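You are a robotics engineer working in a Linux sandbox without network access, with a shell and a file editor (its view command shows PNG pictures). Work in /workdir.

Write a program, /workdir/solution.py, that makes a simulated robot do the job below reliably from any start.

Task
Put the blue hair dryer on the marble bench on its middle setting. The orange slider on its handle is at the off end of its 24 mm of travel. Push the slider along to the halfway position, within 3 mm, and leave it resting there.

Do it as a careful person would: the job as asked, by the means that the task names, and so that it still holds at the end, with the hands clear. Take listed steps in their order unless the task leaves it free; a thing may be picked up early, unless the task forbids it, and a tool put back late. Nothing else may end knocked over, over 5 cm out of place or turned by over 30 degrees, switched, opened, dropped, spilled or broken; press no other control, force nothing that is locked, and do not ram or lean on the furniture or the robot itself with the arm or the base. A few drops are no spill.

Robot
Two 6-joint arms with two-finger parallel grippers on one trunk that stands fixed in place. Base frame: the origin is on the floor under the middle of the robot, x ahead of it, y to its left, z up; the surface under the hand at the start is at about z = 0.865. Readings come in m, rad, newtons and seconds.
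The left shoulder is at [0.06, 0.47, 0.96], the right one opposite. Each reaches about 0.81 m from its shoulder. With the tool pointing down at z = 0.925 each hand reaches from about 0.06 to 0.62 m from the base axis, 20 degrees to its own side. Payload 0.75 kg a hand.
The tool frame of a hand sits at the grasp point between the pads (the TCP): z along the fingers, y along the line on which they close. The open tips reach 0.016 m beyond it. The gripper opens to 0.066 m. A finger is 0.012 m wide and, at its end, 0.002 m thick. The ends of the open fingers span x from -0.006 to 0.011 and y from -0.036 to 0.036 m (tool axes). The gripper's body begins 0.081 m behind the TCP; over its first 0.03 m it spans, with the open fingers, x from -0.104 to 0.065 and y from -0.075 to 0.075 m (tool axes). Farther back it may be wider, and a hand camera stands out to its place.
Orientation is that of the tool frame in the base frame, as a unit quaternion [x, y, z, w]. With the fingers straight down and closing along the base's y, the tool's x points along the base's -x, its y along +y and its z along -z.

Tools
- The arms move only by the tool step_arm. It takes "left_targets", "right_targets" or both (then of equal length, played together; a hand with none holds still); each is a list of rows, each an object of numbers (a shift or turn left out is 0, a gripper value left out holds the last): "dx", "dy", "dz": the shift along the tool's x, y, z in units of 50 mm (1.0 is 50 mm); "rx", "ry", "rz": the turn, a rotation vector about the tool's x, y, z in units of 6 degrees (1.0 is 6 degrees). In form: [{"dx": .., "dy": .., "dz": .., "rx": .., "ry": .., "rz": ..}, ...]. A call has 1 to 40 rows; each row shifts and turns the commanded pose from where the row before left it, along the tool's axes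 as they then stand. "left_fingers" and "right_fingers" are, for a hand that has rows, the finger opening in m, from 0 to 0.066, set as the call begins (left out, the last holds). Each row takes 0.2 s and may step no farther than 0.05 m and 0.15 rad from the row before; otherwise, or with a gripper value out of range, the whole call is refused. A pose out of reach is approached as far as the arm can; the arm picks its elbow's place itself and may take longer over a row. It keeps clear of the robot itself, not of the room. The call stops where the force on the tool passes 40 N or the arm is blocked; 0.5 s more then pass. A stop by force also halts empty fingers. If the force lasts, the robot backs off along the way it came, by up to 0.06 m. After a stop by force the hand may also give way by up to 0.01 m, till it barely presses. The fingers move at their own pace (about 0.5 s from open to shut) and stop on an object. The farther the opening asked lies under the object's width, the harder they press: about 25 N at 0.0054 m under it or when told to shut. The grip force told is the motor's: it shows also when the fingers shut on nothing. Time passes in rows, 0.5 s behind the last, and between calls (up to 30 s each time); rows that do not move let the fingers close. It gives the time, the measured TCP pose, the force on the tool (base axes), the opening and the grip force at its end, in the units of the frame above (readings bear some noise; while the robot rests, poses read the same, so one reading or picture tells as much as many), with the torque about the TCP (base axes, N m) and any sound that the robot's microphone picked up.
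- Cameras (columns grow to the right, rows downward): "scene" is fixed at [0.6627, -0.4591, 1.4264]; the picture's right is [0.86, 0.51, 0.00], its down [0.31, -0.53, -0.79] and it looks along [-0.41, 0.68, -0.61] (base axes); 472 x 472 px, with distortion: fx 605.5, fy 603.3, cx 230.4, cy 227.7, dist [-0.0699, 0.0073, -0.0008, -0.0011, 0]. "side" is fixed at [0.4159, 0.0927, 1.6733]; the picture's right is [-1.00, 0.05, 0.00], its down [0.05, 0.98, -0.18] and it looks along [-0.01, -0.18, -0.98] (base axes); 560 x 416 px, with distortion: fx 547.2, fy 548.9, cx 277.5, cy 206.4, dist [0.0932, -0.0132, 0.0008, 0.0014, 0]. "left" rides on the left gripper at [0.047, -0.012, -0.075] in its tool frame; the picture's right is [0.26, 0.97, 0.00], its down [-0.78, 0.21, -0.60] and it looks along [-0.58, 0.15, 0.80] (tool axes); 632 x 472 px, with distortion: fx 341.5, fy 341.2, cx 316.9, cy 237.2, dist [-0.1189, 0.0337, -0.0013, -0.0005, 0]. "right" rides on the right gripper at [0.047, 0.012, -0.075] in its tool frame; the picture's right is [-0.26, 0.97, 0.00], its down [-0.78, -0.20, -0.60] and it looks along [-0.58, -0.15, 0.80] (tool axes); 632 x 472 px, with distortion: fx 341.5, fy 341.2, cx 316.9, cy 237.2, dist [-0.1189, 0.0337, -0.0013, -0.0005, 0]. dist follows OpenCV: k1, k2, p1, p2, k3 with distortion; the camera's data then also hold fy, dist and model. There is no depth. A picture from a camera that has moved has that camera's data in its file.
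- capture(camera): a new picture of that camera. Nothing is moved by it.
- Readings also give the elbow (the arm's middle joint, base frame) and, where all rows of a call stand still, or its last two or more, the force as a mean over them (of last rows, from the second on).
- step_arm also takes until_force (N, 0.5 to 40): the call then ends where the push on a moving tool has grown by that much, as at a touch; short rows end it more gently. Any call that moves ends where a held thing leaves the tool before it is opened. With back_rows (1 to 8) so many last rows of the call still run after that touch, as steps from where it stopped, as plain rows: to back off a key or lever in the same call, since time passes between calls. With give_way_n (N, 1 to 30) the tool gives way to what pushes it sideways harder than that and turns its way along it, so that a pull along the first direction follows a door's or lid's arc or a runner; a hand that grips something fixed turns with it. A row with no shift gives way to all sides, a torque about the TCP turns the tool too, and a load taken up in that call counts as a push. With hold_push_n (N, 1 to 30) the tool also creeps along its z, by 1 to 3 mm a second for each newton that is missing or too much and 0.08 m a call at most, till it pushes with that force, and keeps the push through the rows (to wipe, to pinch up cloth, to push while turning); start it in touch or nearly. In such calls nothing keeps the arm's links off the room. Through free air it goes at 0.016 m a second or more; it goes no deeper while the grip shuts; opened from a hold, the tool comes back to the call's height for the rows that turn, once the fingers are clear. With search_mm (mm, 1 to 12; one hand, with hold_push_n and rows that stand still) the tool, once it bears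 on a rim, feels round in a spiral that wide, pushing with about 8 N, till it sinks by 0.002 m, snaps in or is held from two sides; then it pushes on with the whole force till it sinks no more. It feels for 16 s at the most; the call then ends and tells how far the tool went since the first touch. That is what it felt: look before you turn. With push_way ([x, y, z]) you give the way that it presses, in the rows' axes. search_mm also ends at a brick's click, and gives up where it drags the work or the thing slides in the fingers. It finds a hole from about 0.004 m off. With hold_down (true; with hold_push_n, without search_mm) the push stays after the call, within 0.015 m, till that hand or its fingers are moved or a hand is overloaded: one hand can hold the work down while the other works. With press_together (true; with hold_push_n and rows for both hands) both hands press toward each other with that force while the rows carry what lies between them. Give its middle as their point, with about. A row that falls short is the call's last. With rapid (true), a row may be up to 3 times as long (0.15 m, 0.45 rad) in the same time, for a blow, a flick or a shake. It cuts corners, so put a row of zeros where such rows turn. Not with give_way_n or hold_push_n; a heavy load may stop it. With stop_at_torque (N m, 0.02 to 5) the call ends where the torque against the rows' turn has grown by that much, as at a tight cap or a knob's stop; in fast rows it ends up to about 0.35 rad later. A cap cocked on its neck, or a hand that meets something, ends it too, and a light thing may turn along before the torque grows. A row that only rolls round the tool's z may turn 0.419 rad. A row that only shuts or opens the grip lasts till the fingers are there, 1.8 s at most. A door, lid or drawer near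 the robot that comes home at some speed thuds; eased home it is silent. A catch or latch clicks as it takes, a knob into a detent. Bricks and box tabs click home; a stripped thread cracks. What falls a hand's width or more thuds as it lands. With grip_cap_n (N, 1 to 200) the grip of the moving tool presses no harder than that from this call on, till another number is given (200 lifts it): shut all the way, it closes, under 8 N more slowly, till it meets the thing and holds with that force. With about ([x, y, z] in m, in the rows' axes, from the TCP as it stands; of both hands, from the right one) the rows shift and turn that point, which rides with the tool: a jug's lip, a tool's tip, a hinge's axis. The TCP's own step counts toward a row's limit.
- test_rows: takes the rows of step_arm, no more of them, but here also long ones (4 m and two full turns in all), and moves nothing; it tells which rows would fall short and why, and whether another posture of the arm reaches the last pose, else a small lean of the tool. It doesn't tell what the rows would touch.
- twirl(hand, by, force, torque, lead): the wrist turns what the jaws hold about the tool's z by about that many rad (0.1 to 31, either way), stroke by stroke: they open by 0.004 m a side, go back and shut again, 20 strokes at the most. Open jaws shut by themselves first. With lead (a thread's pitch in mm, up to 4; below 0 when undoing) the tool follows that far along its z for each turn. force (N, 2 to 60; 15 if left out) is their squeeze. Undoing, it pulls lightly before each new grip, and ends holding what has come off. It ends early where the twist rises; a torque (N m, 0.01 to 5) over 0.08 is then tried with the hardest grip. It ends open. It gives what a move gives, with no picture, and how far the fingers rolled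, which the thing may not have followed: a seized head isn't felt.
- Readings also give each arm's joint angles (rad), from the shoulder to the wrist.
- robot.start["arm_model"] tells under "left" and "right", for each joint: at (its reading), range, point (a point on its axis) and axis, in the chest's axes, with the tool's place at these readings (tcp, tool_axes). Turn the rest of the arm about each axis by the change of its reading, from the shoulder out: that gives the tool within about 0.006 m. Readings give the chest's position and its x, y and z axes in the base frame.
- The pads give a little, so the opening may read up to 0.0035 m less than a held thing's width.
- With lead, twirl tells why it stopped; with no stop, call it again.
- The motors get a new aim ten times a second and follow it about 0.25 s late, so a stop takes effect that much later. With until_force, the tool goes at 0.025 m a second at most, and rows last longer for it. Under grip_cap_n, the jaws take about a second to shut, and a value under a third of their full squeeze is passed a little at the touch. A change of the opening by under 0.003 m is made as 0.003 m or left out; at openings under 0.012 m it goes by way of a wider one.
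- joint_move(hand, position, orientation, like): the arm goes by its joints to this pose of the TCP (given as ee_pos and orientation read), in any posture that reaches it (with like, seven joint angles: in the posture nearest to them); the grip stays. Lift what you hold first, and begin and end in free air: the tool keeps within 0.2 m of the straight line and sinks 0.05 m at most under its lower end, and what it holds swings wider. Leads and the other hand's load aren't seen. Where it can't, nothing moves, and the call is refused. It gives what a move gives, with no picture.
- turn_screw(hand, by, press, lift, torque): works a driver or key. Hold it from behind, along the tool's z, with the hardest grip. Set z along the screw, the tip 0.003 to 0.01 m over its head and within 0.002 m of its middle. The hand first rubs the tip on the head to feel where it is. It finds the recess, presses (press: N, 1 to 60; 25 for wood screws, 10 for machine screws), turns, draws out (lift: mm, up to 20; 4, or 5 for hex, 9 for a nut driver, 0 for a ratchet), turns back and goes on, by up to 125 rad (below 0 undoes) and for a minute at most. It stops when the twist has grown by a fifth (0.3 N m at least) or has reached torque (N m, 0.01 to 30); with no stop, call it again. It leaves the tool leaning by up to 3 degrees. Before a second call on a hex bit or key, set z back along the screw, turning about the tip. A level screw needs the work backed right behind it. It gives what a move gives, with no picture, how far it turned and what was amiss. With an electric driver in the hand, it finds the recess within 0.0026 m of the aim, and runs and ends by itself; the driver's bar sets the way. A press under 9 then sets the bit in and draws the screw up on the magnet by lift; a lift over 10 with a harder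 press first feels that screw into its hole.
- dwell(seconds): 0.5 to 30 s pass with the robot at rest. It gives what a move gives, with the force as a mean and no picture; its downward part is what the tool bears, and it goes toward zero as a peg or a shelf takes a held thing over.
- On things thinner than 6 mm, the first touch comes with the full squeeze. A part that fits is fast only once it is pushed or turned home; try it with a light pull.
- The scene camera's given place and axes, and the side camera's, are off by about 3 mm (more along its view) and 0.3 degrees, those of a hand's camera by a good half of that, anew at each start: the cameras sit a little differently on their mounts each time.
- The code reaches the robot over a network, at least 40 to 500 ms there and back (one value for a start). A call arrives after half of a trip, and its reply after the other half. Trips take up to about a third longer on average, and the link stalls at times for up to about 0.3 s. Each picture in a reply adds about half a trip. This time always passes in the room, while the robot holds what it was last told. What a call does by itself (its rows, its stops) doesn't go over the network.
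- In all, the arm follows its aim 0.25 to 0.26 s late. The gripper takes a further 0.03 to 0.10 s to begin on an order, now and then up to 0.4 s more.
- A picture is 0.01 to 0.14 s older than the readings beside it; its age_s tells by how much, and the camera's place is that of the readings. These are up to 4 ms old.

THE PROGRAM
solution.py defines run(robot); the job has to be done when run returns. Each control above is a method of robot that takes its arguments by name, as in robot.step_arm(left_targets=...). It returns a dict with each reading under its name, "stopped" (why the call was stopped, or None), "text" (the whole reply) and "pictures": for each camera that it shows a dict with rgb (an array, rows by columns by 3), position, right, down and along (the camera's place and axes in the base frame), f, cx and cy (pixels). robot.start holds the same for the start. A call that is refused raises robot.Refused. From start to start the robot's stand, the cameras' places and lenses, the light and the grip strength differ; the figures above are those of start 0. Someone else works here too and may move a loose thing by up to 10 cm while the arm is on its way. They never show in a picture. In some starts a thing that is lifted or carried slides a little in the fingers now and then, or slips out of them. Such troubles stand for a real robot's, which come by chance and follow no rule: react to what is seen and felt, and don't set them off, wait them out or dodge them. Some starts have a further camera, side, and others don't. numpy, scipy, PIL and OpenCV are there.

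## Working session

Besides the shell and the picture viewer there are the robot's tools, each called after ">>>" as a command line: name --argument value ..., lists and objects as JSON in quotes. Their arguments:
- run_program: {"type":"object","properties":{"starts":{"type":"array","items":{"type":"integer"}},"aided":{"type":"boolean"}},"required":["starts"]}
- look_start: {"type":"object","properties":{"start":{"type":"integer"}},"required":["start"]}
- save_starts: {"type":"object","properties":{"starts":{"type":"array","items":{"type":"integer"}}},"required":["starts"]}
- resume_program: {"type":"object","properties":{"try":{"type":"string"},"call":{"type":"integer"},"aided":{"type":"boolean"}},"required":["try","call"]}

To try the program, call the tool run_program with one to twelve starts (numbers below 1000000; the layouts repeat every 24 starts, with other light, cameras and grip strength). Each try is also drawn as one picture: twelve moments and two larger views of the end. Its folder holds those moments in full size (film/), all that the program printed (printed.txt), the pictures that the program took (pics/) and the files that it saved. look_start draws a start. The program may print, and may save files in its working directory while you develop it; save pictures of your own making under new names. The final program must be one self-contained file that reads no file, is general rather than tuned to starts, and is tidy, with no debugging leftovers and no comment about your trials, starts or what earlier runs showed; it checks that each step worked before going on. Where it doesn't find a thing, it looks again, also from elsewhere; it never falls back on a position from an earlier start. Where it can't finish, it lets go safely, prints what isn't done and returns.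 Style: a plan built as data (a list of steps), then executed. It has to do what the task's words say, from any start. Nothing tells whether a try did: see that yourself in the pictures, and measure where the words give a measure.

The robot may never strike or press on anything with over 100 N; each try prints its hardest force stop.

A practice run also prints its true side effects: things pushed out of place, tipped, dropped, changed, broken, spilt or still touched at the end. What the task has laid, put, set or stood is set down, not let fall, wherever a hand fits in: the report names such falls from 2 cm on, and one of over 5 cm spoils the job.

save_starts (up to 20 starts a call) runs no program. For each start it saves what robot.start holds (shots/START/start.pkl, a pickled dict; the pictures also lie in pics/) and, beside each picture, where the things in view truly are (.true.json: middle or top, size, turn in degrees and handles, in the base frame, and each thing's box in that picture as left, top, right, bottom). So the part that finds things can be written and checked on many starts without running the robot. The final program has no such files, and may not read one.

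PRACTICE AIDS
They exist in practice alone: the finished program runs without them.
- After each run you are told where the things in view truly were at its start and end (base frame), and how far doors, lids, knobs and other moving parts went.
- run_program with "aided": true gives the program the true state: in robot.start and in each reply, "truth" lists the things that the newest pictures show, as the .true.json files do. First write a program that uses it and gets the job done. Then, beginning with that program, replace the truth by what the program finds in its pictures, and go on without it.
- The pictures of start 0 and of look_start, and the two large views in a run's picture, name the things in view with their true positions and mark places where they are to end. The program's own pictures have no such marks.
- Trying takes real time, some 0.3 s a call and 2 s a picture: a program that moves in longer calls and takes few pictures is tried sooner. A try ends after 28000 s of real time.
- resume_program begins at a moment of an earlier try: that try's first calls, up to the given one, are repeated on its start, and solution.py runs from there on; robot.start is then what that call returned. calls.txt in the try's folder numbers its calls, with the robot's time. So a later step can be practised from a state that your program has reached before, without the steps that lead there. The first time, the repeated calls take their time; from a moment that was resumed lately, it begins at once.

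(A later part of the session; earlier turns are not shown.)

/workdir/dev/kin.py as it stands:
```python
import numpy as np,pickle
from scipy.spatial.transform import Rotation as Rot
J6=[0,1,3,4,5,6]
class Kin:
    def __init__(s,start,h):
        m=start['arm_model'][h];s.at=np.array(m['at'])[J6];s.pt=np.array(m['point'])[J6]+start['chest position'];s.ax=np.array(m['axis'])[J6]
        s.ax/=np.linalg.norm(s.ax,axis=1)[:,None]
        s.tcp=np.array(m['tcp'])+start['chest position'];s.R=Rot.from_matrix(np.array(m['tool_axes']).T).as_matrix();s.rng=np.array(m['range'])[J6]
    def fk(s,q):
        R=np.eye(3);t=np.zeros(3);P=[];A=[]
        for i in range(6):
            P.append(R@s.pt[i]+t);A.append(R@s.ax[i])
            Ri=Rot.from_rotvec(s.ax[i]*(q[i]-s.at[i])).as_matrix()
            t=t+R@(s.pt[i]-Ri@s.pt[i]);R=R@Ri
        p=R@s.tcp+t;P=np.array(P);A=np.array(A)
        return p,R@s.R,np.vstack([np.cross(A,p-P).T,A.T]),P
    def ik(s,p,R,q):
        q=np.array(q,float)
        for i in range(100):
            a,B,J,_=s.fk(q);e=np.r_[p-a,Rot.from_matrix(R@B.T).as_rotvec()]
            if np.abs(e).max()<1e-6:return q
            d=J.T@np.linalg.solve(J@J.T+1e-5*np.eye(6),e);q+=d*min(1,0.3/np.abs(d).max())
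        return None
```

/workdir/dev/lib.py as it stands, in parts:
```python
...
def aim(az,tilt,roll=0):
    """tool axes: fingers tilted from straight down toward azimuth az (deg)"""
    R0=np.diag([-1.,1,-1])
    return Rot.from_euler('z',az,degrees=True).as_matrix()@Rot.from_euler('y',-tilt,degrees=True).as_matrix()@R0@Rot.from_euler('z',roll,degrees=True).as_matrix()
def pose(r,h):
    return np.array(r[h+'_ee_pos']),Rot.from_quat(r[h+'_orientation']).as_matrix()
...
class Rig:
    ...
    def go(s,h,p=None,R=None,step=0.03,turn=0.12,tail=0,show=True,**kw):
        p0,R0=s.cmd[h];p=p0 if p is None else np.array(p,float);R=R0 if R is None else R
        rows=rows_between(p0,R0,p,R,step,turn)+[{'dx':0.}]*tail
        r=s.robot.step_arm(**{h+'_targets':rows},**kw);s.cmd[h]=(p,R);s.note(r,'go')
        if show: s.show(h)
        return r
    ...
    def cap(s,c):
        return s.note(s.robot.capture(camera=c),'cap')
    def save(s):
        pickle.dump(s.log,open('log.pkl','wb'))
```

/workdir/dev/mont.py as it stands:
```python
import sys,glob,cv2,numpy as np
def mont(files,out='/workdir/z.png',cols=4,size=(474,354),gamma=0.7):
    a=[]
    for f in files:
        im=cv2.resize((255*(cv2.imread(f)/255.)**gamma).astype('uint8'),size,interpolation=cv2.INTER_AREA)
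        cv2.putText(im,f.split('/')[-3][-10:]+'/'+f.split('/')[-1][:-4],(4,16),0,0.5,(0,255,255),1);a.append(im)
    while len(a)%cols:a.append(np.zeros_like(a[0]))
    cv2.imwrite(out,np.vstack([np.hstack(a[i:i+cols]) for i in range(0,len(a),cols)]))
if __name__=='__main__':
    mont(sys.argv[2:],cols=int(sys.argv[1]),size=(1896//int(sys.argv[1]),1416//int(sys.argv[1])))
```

```bash
cd /workdir; cat > dev/reach.py <<'E'
import sys;sys.path.insert(0,'dev')
from kin import *
from lib import aim
np.set_printoptions(precision=2,suppress=True,linewidth=160)
st=pickle.load(open('shots/0/start.pkl','rb'))
for h,sg in(('right',1),('left',-1)):
  K=Kin(st,h)
  for tip in [(0.523,-0.025),(0.535,0.025),(0.585,-0.025)]:
    for az in (0,15,30):
      for tilt in (40,50,60):
        R=aim(az*sg,tilt,0);p=np.r_[tip,0.924]-0.016*R[:,2]
        q=K.ik(p,R,[0.8,0.7,1.2,-1,0.8,1])
        if q is None: print(h,tip,az,tilt,None);continue
        P=K.fk(q)[3]
        print(h,tip,az,tilt,q,'reach %.3f'%np.linalg.norm(P[4]-P[1]))
E
python3 dev/reach.py
```

```text
right (0.523, -0.025) 0 40 [ 0.94  0.78  0.93 -0.63  1.07  1.15] reach 0.566
right (0.523, -0.025) 0 50 [ 0.98  0.74  1.1  -0.9   0.95  1.39] reach 0.545
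right (0.523, -0.025) 0 60 [ 1.02  0.73  1.22 -1.19  0.92  1.67] reach 0.529
right (0.523, -0.025) 15 40 [ 0.89  0.67  1.13 -0.54  0.82  0.9 ] reach 0.541
right (0.523, -0.025) 15 50 [ 0.92  0.62  1.31 -0.88  0.66  1.23] reach 0.514
right (0.523, -0.025) 15 60 [ 0.95  0.61  1.44 -1.33  0.6   1.68] reach 0.492
right (0.523, -0.025) 30 40 [ 0.83  0.61  1.24 -0.33  0.64  0.51] reach 0.525
right (0.523, -0.025) 30 50 [ 0.85  0.56  1.43 -0.69  0.39  0.86] reach 0.494
right (0.523, -0.025) 30 60 [ 0.86  0.54  1.57 -1.54  0.29  1.71] reach 0.469
right (0.535, 0.025) 0 40 None
right (0.535, 0.025) 0 50 [ 1.01  1.    0.61 -0.8   1.13  1.21] reach 0.593
right (0.535, 0.025) 0 60 [ 1.04  0.94  0.81 -1.07  1.02  1.47] reach 0.577
right (0.535, 0.025) 15 40 [ 0.93  0.9   0.7  -0.49  1.01  0.82] reach 0.586
right (0.535, 0.025) 15 50 [ 0.96  0.81  0.97 -0.77  0.79  1.1 ] reach 0.561
right (0.535, 0.025) 15 60 [ 0.99  0.78  1.14 -1.15  0.68  1.47] reach 0.540
right (0.535, 0.025) 30 40 [ 0.88  0.8   0.9  -0.31  0.8   0.49] reach 0.569
right (0.535, 0.025) 30 50 [ 0.89  0.72  1.14 -0.59  0.52  0.77] reach 0.539
right (0.535, 0.025) 30 60 [ 0.91  0.68  1.31 -1.2   0.36  1.37] reach 0.514
right (0.585, -0.025) 0 40 [ 0.86  1.07  0.38 -0.54  1.24  0.91] reach 0.603
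right (0.585, -0.025) 0 50 [ 0.89  0.92  0.77 -0.79  0.99  1.18] reach 0.581
right (0.585, -0.025) 0 60 [ 0.92  0.87  0.95 -1.1   0.89  1.47] reach 0.564
right (0.585, -0.025) 15 40 [ 0.81  0.86  0.78 -0.43  0.93  0.7 ] reach 0.581
right (0.585, -0.025) 15 50 [ 0.83  0.77  1.04 -0.72  0.68  0.99] reach 0.553
right (0.585, -0.025) 15 60 [ 0.86  0.74  1.21 -1.17  0.55  1.44] reach 0.530
right (0.585, -0.025) 30 40 [ 0.75  0.79  0.91 -0.21  0.76  0.32] reach 0.567
right (0.585, -0.025) 30 50 [ 0.76  0.7   1.16 -0.42  0.45  0.54] reach 0.536
right (0.585, -0.025) 30 60 [ 0.77  0.67  1.33 -1.12  0.24  1.23] reach 0.511
left (0.523, -0.025) 0 40 [ 0.99  1.14  0.24 -0.58  1.37  0.99] reach 0.606
left (0.523, -0.025) 0 50 [ 1.03  0.95  0.7  -0.82  1.11  1.26] reach 0.587
left (0.523, -0.025) 0 60 [ 1.06  0.91  0.87 -1.09  1.02  1.51] reach 0.571
left (0.523, -0.025) 15 40 [ 0.95  0.86  0.79 -0.51  0.99  0.86] reach 0.580
left (0.523, -0.025) 15 50 [ 0.98  0.78  1.03 -0.8   0.78  1.14] reach 0.554
left (0.523, -0.025) 15 60 [ 1.01  0.75  1.18 -1.18  0.69  1.51] reach 0.533
left (0.523, -0.025) 30 40 [ 0.89  0.76  0.96 -0.34  0.78  0.53] reach 0.562
left (0.523, -0.025) 30 50 [ 0.91  0.69  1.19 -0.63  0.51  0.82] reach 0.532
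left (0.523, -0.025) 30 60 [ 0.93  0.66  1.35 -1.26  0.37  1.45] reach 0.507
left (0.535, 0.025) 0 40 [ 0.92  0.82  0.86 -0.62  1.08  1.11] reach 0.573
left (0.535, 0.025) 0 50 [ 0.96  0.77  1.05 -0.88  0.95  1.36] reach 0.552
left (0.535, 0.025) 0 60 [ 1.    0.76  1.17 -1.18  0.91  1.63] reach 0.535
left (0.535, 0.025) 15 40 [ 0.88  0.7   1.08 -0.52  0.83  0.86] reach 0.548
left (0.535, 0.025) 15 50 [ 0.91  0.65  1.27 -0.85  0.66  1.19] reach 0.521
left (0.535, 0.025) 15 60 [ 0.93  0.64  1.4  -1.31  0.59  1.64] reach 0.499
left (0.535, 0.025) 30 40 [ 0.81  0.64  1.19 -0.3   0.66  0.47] reach 0.533
left (0.535, 0.025) 30 50 [ 0.83  0.58  1.38 -0.63  0.4   0.8 ] reach 0.502
left (0.535, 0.025) 30 60 [ 0.84  0.57  1.53 -1.48  0.28  1.64] reach 0.476
left (0.585, -0.025) 0 40 None
left (0.585, -0.025) 0 50 None
left (0.585, -0.025) 0 60 [ 0.97  1.17  0.36 -0.94  1.08  1.21] reach 0.604
left (0.585, -0.025) 15 40 None
left (0.585, -0.025) 15 50 [ 0.89  0.98  0.65 -0.64  0.86  0.89] reach 0.590
left (0.585, -0.025) 15 60 [ 0.91  0.9   0.9  -1.01  0.67  1.26] reach 0.569
left (0.585, -0.025) 30 40 [ 0.81  1.04  0.43 -0.22  1.    0.34] reach 0.602
left (0.585, -0.025) 30 50 [ 0.82  0.86  0.87 -0.41  0.6   0.54] reach 0.571
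left (0.585, -0.025) 30 60 [ 0.84  0.8   1.09 -0.89  0.35  1.02] reach 0.546
```

```bash
cd /workdir; cat > dev/e4.py <<'E'
def run(robot):
    g=Rig(robot)
    sw=np.array(g.truth['hair dryer switch']['centre'])
    h='right' if sw[1]<0 else 'left'; sg=1 if h=='right' else -1
    o='left' if h=='right' else 'right'
    g.go(o,[0.27,0.30*sg,1.09],step=0.04,show=False)
    g.go(h,[0.38,-0.10*sg,1.07],aim(0,30,0),show=False)
    g.go(h,None,aim(0,30,-90*sg),turn=0.14,show=False)
    g.go(h,None,aim(0,30,-179*sg),turn=0.14,show=False)
    print(g.r[h+'_joint angles'])
    g.cap(h)
    R=aim(0,50,180)
    g.go(h,sw+[-0.03,0,0.10],R,**{h+'_fingers':0.034},tail=1)
    g.cap(h)
    sw2=np.array(g.truth['hair dryer switch']['centre'])
    print('MOVED',sw2-sw,g.truth['hair dryer']['yaw']);sw=sw2
    g.go(h,sw+[-0.012,0,0.06],R,tail=1)
    g.cap(h)
    sw2=np.array(g.truth['hair dryer switch']['centre'])
    print('MOVED',sw2-sw,g.truth['hair dryer']['yaw']);sw=sw2
    g.go(h,sw+[-0.012,0,0.03],R,tail=1)
    g.cap(h);g.cap('scene')
    print(g.r[h+'_joint angles'])
    g.save()
E
cat dev/lib.py dev/e4.py > solution.py
```

```text
(no output)
```

>>> run_program --starts '[0,1,2,3,4,5]' --aided true

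```text
start 0: the program ran to its end; ended at 14 s after 12 calls; force stops 0; side effects: none; picture: runs/006_start0/film.png
truly, at the start (base frame, m): hair dryer switch middle [0.523, -0.025, 0.926], slid to 0.0 (shut 0.0, open 0.024); hair dryer cool button middle [0.574, -0.025, 0.924], slid to -0.0 (shut 0.0, open 0.003); hot towel cabinet switch middle [0.628, 0.075, 0.93], turned to -0.0 degrees (shut 0.0, open 18.0); hair straightener switch middle [0.539, -0.337, 0.903], turned to -0.0 degrees (shut 0.0, open 18.0); white flannel middle [0.556, 0.297, 0.868], its own corners [[0.478, 0.381, 0.868], [0.473, 0.224, 0.869], [0.63, 0.217, 0.87], [0.635, 0.373, 0.869]], 100% lying open; hot towel cabinet door middle [0.64, 0.239, 0.974], turned to 0.0 degrees (shut 0.0, open 105.0); hair dryer middle [0.573, -0.06, 0.907], turned -90.0 degrees; hair straightener middle [0.54, -0.445, 0.882], turned -90.0 degrees; hair straightener jaw middle [0.54, -0.495, 0.905], turned to -0.0 degrees (shut 0.0, open 10.0); heated roller set switch middle [0.719, -0.262, 0.909], turned to -0.0 degrees (shut 0.0, open 18.0); wax disc middle [0.655, -0.4, 0.886], turned -90.0 degrees; hot towel cabinet middle [0.761, 0.21, 0.97], turned -90.0 degrees; wax disc middle [0.655, -0.4, 0.872], turned -90.0 degrees
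truly, at the end (base frame, m): hair dryer switch middle [0.523, -0.025, 0.926], slid to 0.0 (shut 0.0, open 0.024); hair dryer cool button middle [0.574, -0.025, 0.924], slid to -0.0 (shut 0.0, open 0.003); hair dryer middle [0.573, -0.06, 0.907], turned -90.0 degrees; hot towel cabinet switch middle [0.628, 0.075, 0.93], turned to -0.0 degrees (shut 0.0, open 18.0); hair dryer cord middle [0.758, -0.019, 0.888]; heated roller middle [0.772, -0.096, 0.939], turned -90.0 degrees; heated roller middle [0.772, -0.138, 0.939], turned -10.0 degrees; hot towel cabinet door middle [0.64, 0.239, 0.974], turned to 0.0 degrees (shut 0.0, open 105.0); heated roller middle [0.772, -0.18, 0.939], turned 70.0 degrees; hot towel cabinet middle [0.761, 0.21, 0.97], turned -90.0 degrees; hair straightener switch middle [0.539, -0.337, 0.903], turned to -0.0 degrees (shut 0.0, open 18.0); heated roller set switch middle [0.719, -0.262, 0.909], turned to -0.0 degrees (shut 0.0, open 18.0); heated roller middle [0.828, -0.096, 0.939], turned -50.0 degrees; heated roller set middle [0.785, -0.18, 0.921], turned -90.0 degrees; heated roller set lid middle [0.799, -0.18, 0.983], turned to -0.0 degrees (shut 0.0, open 98.0); heated roller middle [0.772, -0.222, 0.939], turned 150.0 degrees
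truly, parts that move: hair dryer switch slides from 0 (shut) to 24 (open) mm: 0 at the start, 0 to 0 on the way, 0 at the end; hair dryer cool button slides from 0 (shut) to 3 (open) mm: -0 at the start, -0 to -0 on the way, -0 at the end; hot towel cabinet switch turns from 0 (shut) to 18 (open) degrees: -0 at the start, -0 to -0 on the way, -0 at the end; hair straightener switch turns from 0 (shut) to 18 (open) degrees: -0 at the start, -0 to -0 on the way, -0 at the end; hot towel cabinet door turns from 0 (shut) to 105 (open) degrees: 0 at the start, 0 to 0 on the way, 0 at the end; hair straightener jaw turns from 0 (shut) to 10 (open) degrees: -0 at the start, -0 to -0 on the way, -0 at the end; heated roller set switch turns from 0 (shut) to 18 (open) degrees: -0 at the start, -0 to -0 on the way, -0 at the end; heated roller set lid turns from 0 (shut) to 98 (open) degrees: -0 at the start, -0 to -0 on the way, -0 at the end
[1.035, 0.239, 0.0, 1.307, -0.459, 1.332, -2.035]
t=11.1 right cmd [ 0.493 -0.025  1.026] meas [ 0.4888 -0.0257  1.028 ] err mm [-4.2 -0.7  2. ] rot [-0.3  0.4  0.1] F [-11.7, -17.0, -3.1] w 0.0339 None []
MOVED [0. 0. 0.] -90.0
t=12.3 right cmd [ 0.511 -0.025  0.986] meas [ 0.5089 -0.0239  0.9951] err mm [-2.1  1.1  9.1] rot [ 0.5 -0.1  0.1] F [1.8, 4.2, 6.2] w 0.0339 None []
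MOVED [0. 0. 0.] -90.0
t=13.4 right cmd [ 0.511 -0.025  0.956] meas [ 0.5095 -0.0252  0.9653] err mm [-1.5 -0.2  9.3] rot [ 0.4 -0.1 -0.1] F [1.8, 4.9, 5.5] w 0.0339 None []
[0.983, 0.702, 0.0, 1.061, -0.862, 0.995, -1.808]

start 1: the program ran to its end; ended at 14 s after 12 calls; force stops 0; side effects: none; picture: runs/006_start1/film.png
truly, at the start (base frame, m): hair dryer switch middle [0.523, 0.025, 0.926], slid to 0.0 (shut 0.0, open 0.024); hair straightener switch middle [0.539, -0.287, 0.903], turned to -0.0 degrees (shut 0.0, open 18.0); hair dryer cool button middle [0.574, 0.025, 0.924], slid to -0.0 (shut 0.0, open 0.003); hot towel cabinet switch middle [0.628, 0.125, 0.93], turned to -0.0 degrees (shut 0.0, open 18.0); hair straightener middle [0.54, -0.395, 0.882], turned -90.0 degrees; hair dryer middle [0.573, -0.01, 0.907], turned -90.0 degrees; hot towel cabinet door middle [0.64, 0.289, 0.974], turned to 0.0 degrees (shut 0.0, open 105.0); white flannel middle [0.556, 0.347, 0.868], its own corners [[0.478, 0.431, 0.868], [0.473, 0.274, 0.869], [0.63, 0.267, 0.87], [0.635, 0.423, 0.869]], 100% lying open; hair straightener jaw middle [0.54, -0.445, 0.905], turned to -0.0 degrees (shut 0.0, open 10.0); heated roller set switch middle [0.719, -0.212, 0.909], turned to -0.0 degrees (shut 0.0, open 18.0); wax disc middle [0.655, -0.35, 0.886], turned -90.0 degrees; wax disc middle [0.655, -0.35, 0.872], turned -90.0 degrees
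truly, at the end (base frame, m): hair dryer switch middle [0.523, 0.025, 0.926], slid to 0.0 (shut 0.0, open 0.024); hair dryer cool button middle [0.574, 0.025, 0.924], slid to -0.0 (shut 0.0, open 0.003); hair dryer middle [0.573, -0.01, 0.907], turned -90.0 degrees; hot towel cabinet switch middle [0.628, 0.125, 0.93], turned to -0.0 degrees (shut 0.0, open 18.0); hair dryer cord middle [0.758, 0.031, 0.888]; heated roller middle [0.772, -0.046, 0.939], turned -90.0 degrees; heated roller middle [0.772, -0.088, 0.939], turned -10.0 degrees; hot towel cabinet door middle [0.64, 0.289, 0.974], turned to 0.0 degrees (shut 0.0, open 105.0); heated roller middle [0.772, -0.13, 0.939], turned 70.0 degrees; hot towel cabinet middle [0.761, 0.26, 0.97], turned -90.0 degrees; heated roller set switch middle [0.719, -0.212, 0.909], turned to -0.0 degrees (shut 0.0, open 18.0); hair straightener switch middle [0.539, -0.287, 0.903], turned to -0.0 degrees (shut 0.0, open 18.0); heated roller middle [0.828, -0.046, 0.939], turned -50.0 degrees; heated roller set middle [0.785, -0.13, 0.921], turned -90.0 degrees; heated roller set lid middle [0.799, -0.13, 0.983], turned to -0.0 degrees (shut 0.0, open 98.0); heated roller middle [0.772, -0.172, 0.939], turned 150.0 degrees
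truly, parts that move: hair dryer switch slides from 0 (shut) to 24 (open) mm: 0 at the start, 0 to 0 on the way, 0 at the end; hair straightener switch turns from 0 (shut) to 18 (open) degrees: -0 at the start, -0 to -0 on the way, -0 at the end; hair dryer cool button slides from 0 (shut) to 3 (open) mm: -0 at the start, -0 to -0 on the way, -0 at the end; hot towel cabinet switch turns from 0 (shut) to 18 (open) degrees: -0 at the start, -0 to -0 on the way, -0 at the end; hot towel cabinet door turns from 0 (shut) to 105 (open) degrees: 0 at the start, 0 to 0 on the way, 0 at the end; hair straightener jaw turns from 0 (shut) to 10 (open) degrees: -0 at the start, -0 to -0 on the way, -0 at the end; heated roller set switch turns from 0 (shut) to 18 (open) degrees: -0 at the start, -0 to -0 on the way, -0 at the end; heated roller set lid turns from 0 (shut) to 98 (open) degrees: -0 at the start, -0 to -0 on the way, -0 at the end
[1.035, 0.239, 0.0, 1.307, -0.457, 1.333, -2.028]
t=11.4 left cmd [0.493 0.025 1.026] meas [0.491  0.0282 1.0266] err mm [-2.   3.2  0.6] rot [ 0.   0.5 -0.1] F [-13.9, 20.7, -3.3] w 0.034 None []
MOVED [0. 0. 0.] -90.0
t=12.7 left cmd [0.511 0.025 0.986] meas [0.5085 0.0257 0.9929] err mm [-2.5  0.7  6.9] rot [-0.7 -0.1 -0.2] F [1.5, -3.5, 6.3] w 0.034 None []
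MOVED [0. 0. 0.] -90.0
t=13.8 left cmd [0.511 0.025 0.956] meas [0.5095 0.0245 0.9637] err mm [-1.5 -0.5  7.7] rot [-0.6 -0.1 -0. ] F [1.1, -4.7, 6.3] w 0.034 None []
[0.981, 0.703, 0.0, 1.065, -0.862, 0.988, -1.805]

start 2: the program ran to its end; ended at 16 s after 12 calls; force stops 0; side effects: none; picture: runs/006_start2/film.png
truly, at the start (base frame, m): hair dryer switch middle [0.573, -0.025, 0.926], slid to 0.0 (shut 0.0, open 0.024); hair straightener switch middle [0.589, -0.337, 0.903], turned to -0.0 degrees (shut 0.0, open 18.0); hair dryer cool button middle [0.624, -0.025, 0.924], slid to -0.0 (shut 0.0, open 0.003); hair straightener middle [0.59, -0.445, 0.882], turned -90.0 degrees; hair dryer middle [0.623, -0.06, 0.907], turned -90.0 degrees; hair straightener jaw middle [0.59, -0.495, 0.905], turned to -0.0 degrees (shut 0.0, open 10.0); wax disc middle [0.705, -0.4, 0.886], turned -90.0 degrees; heated roller set switch middle [0.769, -0.262, 0.909], turned to -0.0 degrees (shut 0.0, open 18.0); wax disc middle [0.705, -0.4, 0.872], turned -90.0 degrees; hot towel cabinet switch middle [0.678, 0.075, 0.93], turned to -0.0 degrees (shut 0.0, open 18.0); wax disc middle [0.705, -0.447, 0.872], turned -90.0 degrees; white flannel middle [0.606, 0.297, 0.868], its own corners [[0.528, 0.381, 0.868], [0.523, 0.224, 0.869], [0.68, 0.217, 0.87], [0.685, 0.373, 0.869]], 100% lying open
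truly, at the end (base frame, m): hair dryer switch middle [0.573, -0.025, 0.926], slid to 0.0 (shut 0.0, open 0.024); hair dryer cool button middle [0.624, -0.025, 0.924], slid to -0.0 (shut 0.0, open 0.003); hair dryer middle [0.623, -0.06, 0.907], turned -90.0 degrees; hot towel cabinet switch middle [0.678, 0.075, 0.93], turned to -0.0 degrees (shut 0.0, open 18.0); hair dryer cord middle [0.808, -0.019, 0.888]; heated roller middle [0.822, -0.096, 0.939], turned -90.0 degrees; heated roller middle [0.822, -0.138, 0.939], turned -10.0 degrees; hot towel cabinet door middle [0.69, 0.239, 0.974], turned to 0.0 degrees (shut 0.0, open 105.0); heated roller middle [0.822, -0.18, 0.939], turned 70.0 degrees; heated roller set switch middle [0.769, -0.262, 0.909], turned to -0.0 degrees (shut 0.0, open 18.0); hair straightener switch middle [0.589, -0.337, 0.903], turned to -0.0 degrees (shut 0.0, open 18.0); hot towel cabinet middle [0.811, 0.21, 0.97], turned -90.0 degrees; heated roller set middle [0.835, -0.18, 0.921], turned -90.0 degrees; heated roller middle [0.878, -0.096, 0.939], turned -50.0 degrees; heated roller set lid middle [0.849, -0.18, 0.983], turned to -0.0 degrees (shut 0.0, open 98.0); heated roller middle [0.822, -0.222, 0.939], turned 150.0 degrees
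truly, parts that move: hair dryer switch slides from 0 (shut) to 24 (open) mm: 0 at the start, 0 to 0 on the way, 0 at the end; hair straightener switch turns from 0 (shut) to 18 (open) degrees: -0 at the start, -0 to -0 on the way, -0 at the end; hair dryer cool button slides from 0 (shut) to 3 (open) mm: -0 at the start, -0 to -0 on the way, -0 at the end; hair straightener jaw turns from 0 (shut) to 10 (open) degrees: -0 at the start, -0 to -0 on the way, -0 at the end; heated roller set switch turns from 0 (shut) to 18 (open) degrees: -0 at the start, -0 to -0 on the way, -0 at the end; hot towel cabinet switch turns from 0 (shut) to 18 (open) degrees: -0 at the start, -0 to -0 on the way, -0 at the end; hot towel cabinet door turns from 0 (shut) to 105 (open) degrees: 0 at the start, 0 to 0 on the way, 0 at the end; heated roller set lid turns from 0 (shut) to 98 (open) degrees: -0 at the start, -0 to -0 on the way, -0 at the end
[1.037, 0.241, 0.0, 1.306, -0.461, 1.335, -2.039]
t=12.5 right cmd [ 0.543 -0.025  1.026] meas [ 0.5418 -0.0265  1.025 ] err mm [-1.2 -1.5 -1. ] rot [-0.2  0.3  0.2] F [-12.3, -15.5, -3.2] w 0.0339 None []
MOVED [0. 0. 0.] -90.0
t=14.1 right cmd [ 0.561 -0.025  0.986] meas [ 0.5601 -0.0242  0.9892] err mm [-0.9  0.8  3.2] rot [ 0.1 -0.1  0. ] F [-2.9, -3.4, 4.2] w 0.0339 None []
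MOVED [0. 0. 0.] -90.0
t=15.5 right cmd [ 0.561 -0.025  0.956] meas [ 0.5615 -0.0242  0.9626] err mm [0.5 0.8 6.6] rot [ 0.4 -0.3  0. ] F [3.4, 5.6, 6.0] w 0.0339 None []
[0.908, 0.855, 0.0, 0.789, -0.787, 1.021, -1.972]

start 3: the program ran to its end; ended at 13 s after 12 calls; force stops 0; side effects: none; picture: runs/006_start3/film.png
truly, at the start (base frame, m): hair dryer switch middle [0.523, -0.025, 0.926], slid to 0.0 (shut 0.0, open 0.024); hair straightener switch middle [0.539, -0.337, 0.903], turned to -0.0 degrees (shut 0.0, open 18.0); hair dryer cool button middle [0.574, -0.025, 0.924], slid to -0.0 (shut 0.0, open 0.003); hair straightener middle [0.54, -0.445, 0.882], turned -90.0 degrees; hot towel cabinet switch middle [0.628, 0.075, 0.93], turned to -0.0 degrees (shut 0.0, open 18.0); hair dryer middle [0.573, -0.06, 0.907], turned -90.0 degrees; white flannel middle [0.556, 0.297, 0.868], its own corners [[0.478, 0.381, 0.868], [0.473, 0.224, 0.869], [0.63, 0.217, 0.87], [0.635, 0.373, 0.869]], 100% lying open; hot towel cabinet door middle [0.64, 0.239, 0.974], turned to 0.0 degrees (shut 0.0, open 105.0); hair straightener jaw middle [0.54, -0.495, 0.905], turned to -0.0 degrees (shut 0.0, open 10.0); heated roller set switch middle [0.719, -0.262, 0.909], turned to -0.0 degrees (shut 0.0, open 18.0); wax disc middle [0.655, -0.4, 0.886], turned -90.0 degrees; wax disc middle [0.655, -0.4, 0.872], turned -90.0 degrees; wax disc middle [0.655, -0.447, 0.872], turned -90.0 degrees; heated roller middle [0.772, -0.18, 0.939], turned 70.0 degrees; heated roller middle [0.772, -0.222, 0.939], turned 150.0 degrees; heated roller middle [0.772, -0.138, 0.939], turned -10.0 degrees
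truly, at the end (base frame, m): hair dryer switch middle [0.523, -0.025, 0.926], slid to 0.0 (shut 0.0, open 0.024); hair dryer cool button middle [0.574, -0.025, 0.924], slid to -0.0 (shut 0.0, open 0.003); hair dryer middle [0.573, -0.06, 0.907], turned -90.0 degrees; hot towel cabinet switch middle [0.628, 0.075, 0.93], turned to -0.0 degrees (shut 0.0, open 18.0); hair dryer cord middle [0.758, -0.019, 0.888]; heated roller middle [0.772, -0.096, 0.939], turned -90.0 degrees; heated roller middle [0.772, -0.138, 0.939], turned -10.0 degrees; heated roller middle [0.772, -0.18, 0.939], turned 70.0 degrees; hot towel cabinet door middle [0.64, 0.239, 0.974], turned to 0.0 degrees (shut 0.0, open 105.0); hair straightener switch middle [0.539, -0.337, 0.903], turned to -0.0 degrees (shut 0.0, open 18.0); heated roller set switch middle [0.719, -0.262, 0.909], turned to -0.0 degrees (shut 0.0, open 18.0); heated roller set middle [0.785, -0.18, 0.921], turned -90.0 degrees; heated roller middle [0.772, -0.222, 0.939], turned 150.0 degrees; heated roller middle [0.828, -0.096, 0.939], turned -50.0 degrees; heated roller set lid middle [0.799, -0.18, 0.983], turned to -0.0 degrees (shut 0.0, open 98.0); hot towel cabinet middle [0.761, 0.21, 0.97], turned -90.0 degrees
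truly, parts that move: hair dryer switch slides from 0 (shut) to 24 (open) mm: 0 at the start, 0 to 0 on the way, 0 at the end; hair straightener switch turns from 0 (shut) to 18 (open) degrees: -0 at the start, -0 to -0 on the way, -0 at the end; hair dryer cool button slides from 0 (shut) to 3 (open) mm: -0 at the start, -0 to -0 on the way, -0 at the end; hot towel cabinet switch turns from 0 (shut) to 18 (open) degrees: -0 at the start, -0 to -0 on the way, -0 at the end; hot towel cabinet door turns from 0 (shut) to 105 (open) degrees: 0 at the start, 0 to 0 on the way, 0 at the end; hair straightener jaw turns from 0 (shut) to 10 (open) degrees: -0 at the start, -0 to -0 on the way, -0 at the end; heated roller set switch turns from 0 (shut) to 18 (open) degrees: -0 at the start, -0 to -0 on the way, -0 at the end; heated roller set lid turns from 0 (shut) to 98 (open) degrees: -0 at the start, -0 to -0 on the way, -0 at the end
[1.038, 0.239, 0.0, 1.307, -0.463, 1.335, -2.03]
t=10.9 right cmd [ 0.493 -0.025  1.026] meas [ 0.4893 -0.0261  1.0268] err mm [-3.7 -1.1  0.8] rot [-0.4  0.4  0.1] F [-12.8, -19.3, -4.7] w 0.0339 None []
MOVED [0. 0. 0.] -90.0
t=12.2 right cmd [ 0.511 -0.025  0.986] meas [ 0.5094 -0.0245  0.9928] err mm [-1.6  0.5  6.8] rot [ 0.5 -0.2  0.1] F [3.0, 4.9, 6.4] w 0.0339 None []
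MOVED [0. 0. 0.] -90.0
t=13.2 right cmd [ 0.511 -0.025  0.956] meas [ 0.5104 -0.0237  0.962 ] err mm [-0.6  1.3  6. ] rot [ 0.4 -0.2 -0.1] F [1.4, 5.1, 5.8] w 0.0339 None []
[0.983, 0.712, 0.0, 1.054, -0.862, 0.995, -1.806]

start 4: the program ran to its end; ended at 14 s after 12 calls; force stops 0; side effects: none; picture: runs/006_start4/film.png
truly, at the start (base frame, m): hair dryer switch middle [0.523, 0.025, 0.926], slid to 0.0 (shut 0.0, open 0.024); hair dryer cool button middle [0.574, 0.025, 0.924], slid to -0.0 (shut 0.0, open 0.003); hair straightener switch middle [0.539, -0.287, 0.903], turned to -0.0 degrees (shut 0.0, open 18.0); hair dryer middle [0.573, -0.01, 0.907], turned -90.0 degrees; hot towel cabinet switch middle [0.628, 0.125, 0.93], turned to -0.0 degrees (shut 0.0, open 18.0); white flannel middle [0.556, 0.347, 0.868], its own corners [[0.478, 0.431, 0.868], [0.473, 0.274, 0.869], [0.63, 0.267, 0.87], [0.635, 0.423, 0.869]], 100% lying open; hot towel cabinet door middle [0.64, 0.289, 0.974], turned to 0.0 degrees (shut 0.0, open 105.0); hair straightener middle [0.54, -0.395, 0.882], turned -90.0 degrees; heated roller set switch middle [0.719, -0.212, 0.909], turned to -0.0 degrees (shut 0.0, open 18.0); hair straightener jaw middle [0.54, -0.445, 0.905], turned to -0.0 degrees (shut 0.0, open 10.0); wax disc middle [0.655, -0.35, 0.886], turned -90.0 degrees; wax disc middle [0.655, -0.35, 0.872], turned -90.0 degrees; heated roller middle [0.772, -0.088, 0.939], turned -10.0 degrees; heated roller middle [0.772, -0.13, 0.939], turned 70.0 degrees; heated roller middle [0.772, -0.046, 0.939], turned -90.0 degrees; heated roller middle [0.772, -0.172, 0.939], turned 150.0 degrees
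truly, at the end (base frame, m): hair dryer switch middle [0.523, 0.025, 0.926], slid to 0.0 (shut 0.0, open 0.024); hair dryer cool button middle [0.574, 0.025, 0.924], slid to -0.0 (shut 0.0, open 0.003); hair dryer middle [0.573, -0.01, 0.907], turned -90.0 degrees; hot towel cabinet switch middle [0.628, 0.125, 0.93], turned to -0.0 degrees (shut 0.0, open 18.0); hair dryer cord middle [0.758, 0.031, 0.888]; heated roller middle [0.772, -0.046, 0.939], turned -90.0 degrees; heated roller middle [0.772, -0.088, 0.939], turned -10.0 degrees; hot towel cabinet door middle [0.64, 0.289, 0.974], turned to 0.0 degrees (shut 0.0, open 105.0); heated roller middle [0.772, -0.13, 0.939], turned 70.0 degrees; hair straightener switch middle [0.539, -0.287, 0.903], turned to -0.0 degrees (shut 0.0, open 18.0); hot towel cabinet middle [0.761, 0.26, 0.97], turned -90.0 degrees; heated roller set switch middle [0.719, -0.212, 0.909], turned to -0.0 degrees (shut 0.0, open 18.0); heated roller set middle [0.785, -0.13, 0.921], turned -90.0 degrees; heated roller middle [0.828, -0.046, 0.939], turned -50.0 degrees; heated roller set lid middle [0.799, -0.13, 0.983], turned to -0.0 degrees (shut 0.0, open 98.0); heated roller middle [0.772, -0.172, 0.939], turned 150.0 degrees
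truly, parts that move: hair dryer switch slides from 0 (shut) to 24 (open) mm: 0 at the start, 0 to 0 on the way, 0 at the end; hair dryer cool button slides from 0 (shut) to 3 (open) mm: -0 at the start, -0 to -0 on the way, -0 at the end; hair straightener switch turns from 0 (shut) to 18 (open) degrees: -0 at the start, -0 to -0 on the way, -0 at the end; hot towel cabinet switch turns from 0 (shut) to 18 (open) degrees: -0 at the start, -0 to -0 on the way, -0 at the end; hot towel cabinet door turns from 0 (shut) to 105 (open) degrees: 0 at the start, 0 to 0 on the way, 0 at the end; heated roller set switch turns from 0 (shut) to 18 (open) degrees: -0 at the start, -0 to -0 on the way, -0 at the end; hair straightener jaw turns from 0 (shut) to 10 (open) degrees: -0 at the start, -0 to -0 on the way, -0 at the end; heated roller set lid turns from 0 (shut) to 98 (open) degrees: -0 at the start, -0 to -0 on the way, -0 at the end
[1.035, 0.241, 0.0, 1.306, -0.461, 1.333, -2.033]
t=11.4 left cmd [0.493 0.025 1.026] meas [0.4916 0.0253 1.0263] err mm [-1.4  0.3  0.3] rot [0.1 0.6 0. ] F [-12.2, 18.6, -3.6] w 0.0339 None []
MOVED [0. 0. 0.] -90.0
t=12.6 left cmd [0.511 0.025 0.986] meas [0.5098 0.0225 0.9923] err mm [-1.2 -2.5  6.3] rot [-0.5  0.1 -0.1] F [1.4, -3.1, 5.7] w 0.0339 None []
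MOVED [0. 0. 0.] -90.0
t=13.7 left cmd [0.511 0.025 0.956] meas [0.5098 0.0236 0.9629] err mm [-1.2 -1.4  6.9] rot [-0.5  0.1 -0.1] F [0.4, -3.9, 5.3] w 0.0339 None []
[0.983, 0.709, 0.0, 1.054, -0.857, 0.993, -1.812]

start 5: the program ran to its end; ended at 18 s after 12 calls; force stops 0; side effects: none; picture: runs/006_start5/film.png
truly, at the start (base frame, m): hair dryer switch middle [0.573, -0.025, 0.926], slid to 0.0 (shut 0.0, open 0.024); hair dryer cool button middle [0.624, -0.025, 0.924], slid to -0.0 (shut 0.0, open 0.003); hair straightener switch middle [0.589, -0.337, 0.903], turned to -0.0 degrees (shut 0.0, open 18.0); hair dryer middle [0.623, -0.06, 0.907], turned -90.0 degrees; hot towel cabinet switch middle [0.678, 0.075, 0.93], turned to -0.0 degrees (shut 0.0, open 18.0); white flannel middle [0.606, 0.297, 0.868], its own corners [[0.528, 0.381, 0.868], [0.523, 0.224, 0.869], [0.68, 0.217, 0.87], [0.685, 0.373, 0.869]], 100% lying open; hot towel cabinet door middle [0.69, 0.239, 0.974], turned to 0.0 degrees (shut 0.0, open 105.0)
truly, at the end (base frame, m): hair dryer switch middle [0.573, -0.025, 0.926], slid to 0.0 (shut 0.0, open 0.024); hair dryer cool button middle [0.624, -0.025, 0.924], slid to -0.0 (shut 0.0, open 0.003); hair dryer middle [0.623, -0.06, 0.907], turned -90.0 degrees; hot towel cabinet switch middle [0.678, 0.075, 0.93], turned to -0.0 degrees (shut 0.0, open 18.0); hair dryer cord middle [0.808, -0.019, 0.888]; heated roller middle [0.822, -0.096, 0.939], turned -90.0 degrees; heated roller middle [0.822, -0.138, 0.939], turned -10.0 degrees; hot towel cabinet door middle [0.69, 0.239, 0.974], turned to 0.0 degrees (shut 0.0, open 105.0); heated roller middle [0.822, -0.18, 0.939], turned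 70.0 degrees; hair straightener switch middle [0.589, -0.337, 0.903], turned to -0.0 degrees (shut 0.0, open 18.0); heated roller set switch middle [0.769, -0.262, 0.909], turned to -0.0 degrees (shut 0.0, open 18.0); heated roller set middle [0.835, -0.18, 0.921], turned -90.0 degrees; hot towel cabinet middle [0.811, 0.21, 0.97], turned -90.0 degrees; heated roller middle [0.878, -0.096, 0.939], turned -50.0 degrees; heated roller set lid middle [0.849, -0.18, 0.983], turned to -0.0 degrees (shut 0.0, open 98.0); heated roller middle [0.878, -0.138, 0.939], turned 30.0 degrees
truly, parts that move: hair dryer switch slides from 0 (shut) to 24 (open) mm: 0 at the start, 0 to 0 on the way, 0 at the end; hair dryer cool button slides from 0 (shut) to 3 (open) mm: -0 at the start, -0 to -0 on the way, -0 at the end; hair straightener switch turns from 0 (shut) to 18 (open) degrees: -0 at the start, -0 to -0 on the way, -0 at the end; hot towel cabinet switch turns from 0 (shut) to 18 (open) degrees: -0 at the start, -0 to -0 on the way, -0 at the end; hot towel cabinet door turns from 0 (shut) to 105 (open) degrees: 0 at the start, 0 to 0 on the way, 0 at the end; heated roller set switch turns from 0 (shut) to 18 (open) degrees: -0 at the start, -0 to -0 on the way, -0 at the end; heated roller set lid turns from 0 (shut) to 98 (open) degrees: -0 at the start, -0 to -0 on the way, -0 at the end
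[1.035, 0.236, 0.0, 1.307, -0.456, 1.332, -2.039]
t=13.3 right cmd [ 0.543 -0.025  1.026] meas [ 0.5405 -0.0234  1.027 ] err mm [-2.5  1.6  1. ] rot [0.3 0.5 0.1] F [-18.3, -25.0, -7.0] w 0.0339 None []
MOVED [0. 0. 0.] -90.0
t=15.2 right cmd [ 0.561 -0.025  0.986] meas [ 0.5588 -0.0239  0.9915] err mm [-2.2  1.1  5.5] rot [0.6 0.1 0. ] F [0.5, 1.2, 6.1] w 0.0339 None []
MOVED [0. 0. 0.] -90.0
t=16.9 right cmd [ 0.561 -0.025  0.956] meas [ 0.5597 -0.0237  0.9628] err mm [-1.3  1.3  6.8] rot [ 0.6 -0.1 -0.1] F [4.6, 6.5, 6.0] w 0.0339 None []
[0.909, 0.853, 0.0, 0.787, -0.78, 1.025, -1.972]
```

```bash
cd /workdir; python3 dev/mont.py 4 $(for s in 0 1 5; do ls runs/006_start$s/pics/0*_{left,right}.png | grep -v 000_ ; done)
```

```text
(no output)
```

View /workdir/z.png

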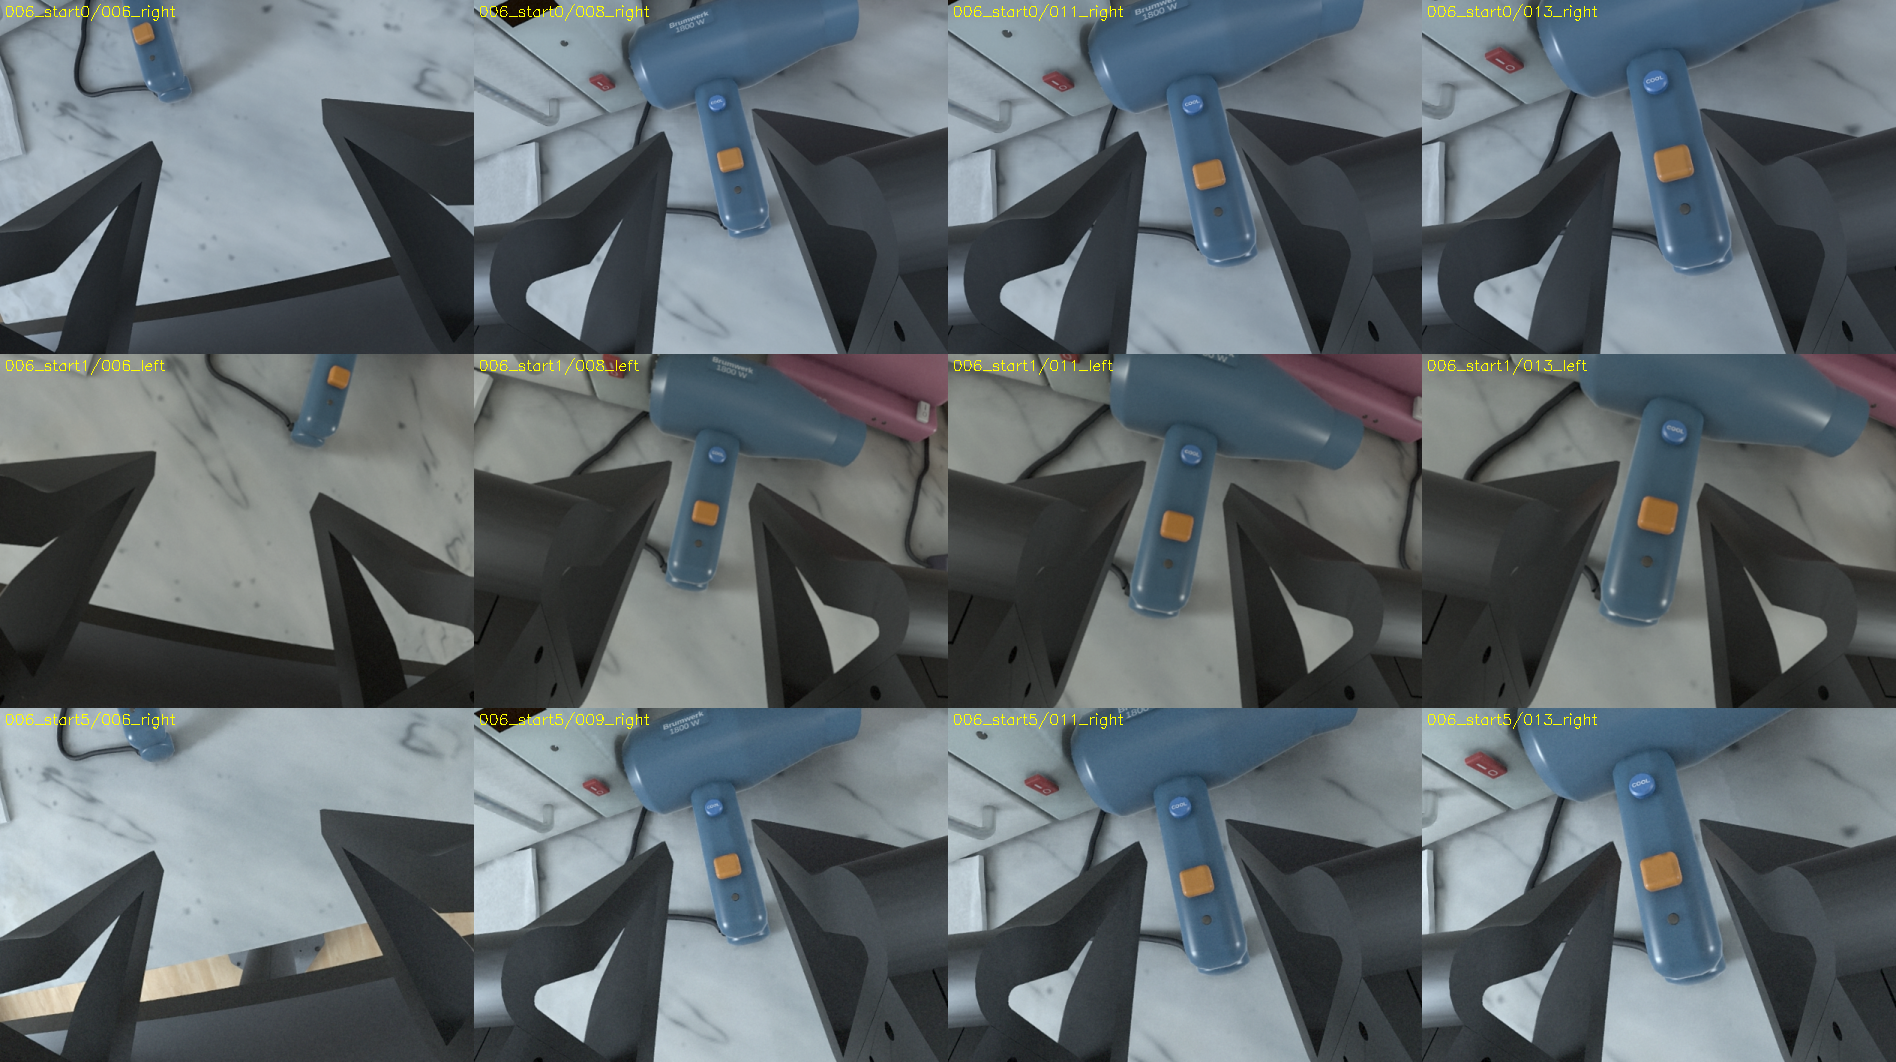

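```bash
cd /workdir; cat > dev/mount.py <<'E'
import sys;sys.path.insert(0,'dev')
from lib import *
import cv2
for s in range(0,14):
    d=pickle.load(open(f'shots/{s}/start.pkl','rb'))
    for h in ['right']:
        p,R=pose(d,h);c=d['pictures'][h]
        g=cv2.cvtColor(c['rgb'],cv2.COLOR_RGB2GRAY).astype(float);H,W=g.shape
        m=(g<0.55*np.median(g[:H//4])).astype('uint8');m=cv2.morphologyEx(m,cv2.MORPH_OPEN,np.ones((3,3)))
        n,l,st,_=cv2.connectedComponentsWithStats(m);m=np.isin(l,np.where(st[:,4]>8000)[0])&(m>0)
        out=[]
        for half,w in((slice(int(W*.25),int(W*.45)),(.2,-1)),(slice(int(W*.55),int(W*.8)),(-.7,-1))):
            mm=np.zeros_like(m);mm[int(H*.2):int(H*.5),half]=1;y,x=np.nonzero(m&mm);i=np.argmax(w[0]*x+w[1]*y)
            K=np.array([[c['f'],0,c['cx']],[0,c['fy'],c['cy']],[0,0,1]]);u=cv2.undistortPoints(np.array([[[x[i],y[i]]]],float),K,np.array(c['dist']))[0,0]
            v=R.T@(u[0]*c['right']+u[1]*c['down']+c['along']);o=R.T@(c['position']-p);out.append((x[i],y[i],np.round((o+v*(0.016-o[2])/v[2])[:2]*1e3,1)))
        print(s,(H,W),c['f'],c['cx'],c['cy'],np.round(R.T@(c['position']-p)*1e3,1),np.round(R.T@c['along'],3),*[f'{a} {b} {q}' for a,b,q in out],d['pictures']['scene']['rgb'].shape)
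E
python3 dev/mount.py
```

```text
0 (472, 632) 341.5 316.9 237.2 [ 46.9  12.  -75.6] [-0.577 -0.152  0.802] 203 189 [  7.8 -34.4] 429 132 [ 8.2 34. ] (472, 472, 3)
1 (472, 632) 341.5 316.9 237.2 [ 46.7  13.3 -75.8] [-0.576 -0.152  0.803] 206 192 [  6.5 -32.7] 425 137 [ 6.9 34.1] (472, 472, 3)
2 (472, 632) 341.5 316.9 237.2 [ 47.9  12.3 -75.8] [-0.574 -0.152  0.804] 203 186 [  9.9 -33.7] 417 132 [10.3 31. ] (472, 472, 3)
3 (472, 632) 341.5 316.9 237.2 [ 46.6  12.8 -75.8] [-0.576 -0.153  0.803] 205 183 [  9.3 -32.2] 426 127 [ 9.6 34. ] (472, 472, 3)
4 (472, 632) 341.5 316.9 237.2 [ 46.5  12.5 -75.6] [-0.576 -0.153  0.803] 202 183 [  9.4 -33.4] 432 124 [10.1 35.4] (472, 472, 3)
5 (472, 632) 341.5 316.9 237.2 [ 47.2  13.  -75.5] [-0.578 -0.153  0.801] 205 191 [  7.1 -33.2] 427 136 [ 7.4 34.2] (472, 472, 3)
6 (472, 632) 341.5 316.9 237.2 [ 46.9  13.2 -75.8] [-0.576 -0.155  0.803] 207 183 [  9.3 -31.6] 424 129 [ 9.4 33.6] (472, 472, 3)
7 (472, 632) 341.5 316.9 237.2 [ 47.8  12.8 -75.9] [-0.576 -0.154  0.802] 211 186 [  8.9 -31.1] 426 132 [ 9.3 33.8] (472, 472, 3)
8 (472, 632) 341.5 316.9 237.2 [ 46.8  12.9 -75.6] [-0.577 -0.154  0.802] 211 188 [  7.3 -31.1] 431 133 [ 7.8 35.2] (472, 472, 3)
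9 (472, 632) 341.5 316.9 237.2 [ 46.6  13.  -75.9] [-0.576 -0.152  0.803] 209 186 [  7.9 -31.2] 435 129 [ 8.4 36.8] (472, 472, 3)
10 (472, 632) 341.5 316.9 237.2 [ 47.   13.3 -75.6] [-0.578 -0.152  0.802] 207 195 [  5.3 -32.9] 433 139 [ 5.9 36.2] (472, 472, 3)
11 (472, 632) 341.5 316.9 237.2 [ 46.7  12.8 -75.6] [-0.579 -0.153  0.801] 204 186 [  8.2 -33. ] 426 131 [ 8.3 33.9] (472, 472, 3)
12 (472, 632) 341.5 316.9 237.2 [ 46.3  12.8 -75.8] [-0.576 -0.153  0.803] 195 180 [ 10.7 -34.8] 426 119 [11.4 34.3] (472, 472, 3)
13 (472, 632) 341.5 316.9 237.2 [ 47.4  12.3 -75.6] [-0.578 -0.152  0.802] 204 183 [  9.9 -32.9] 432 124 [10.7 35.4] (472, 472, 3)
```

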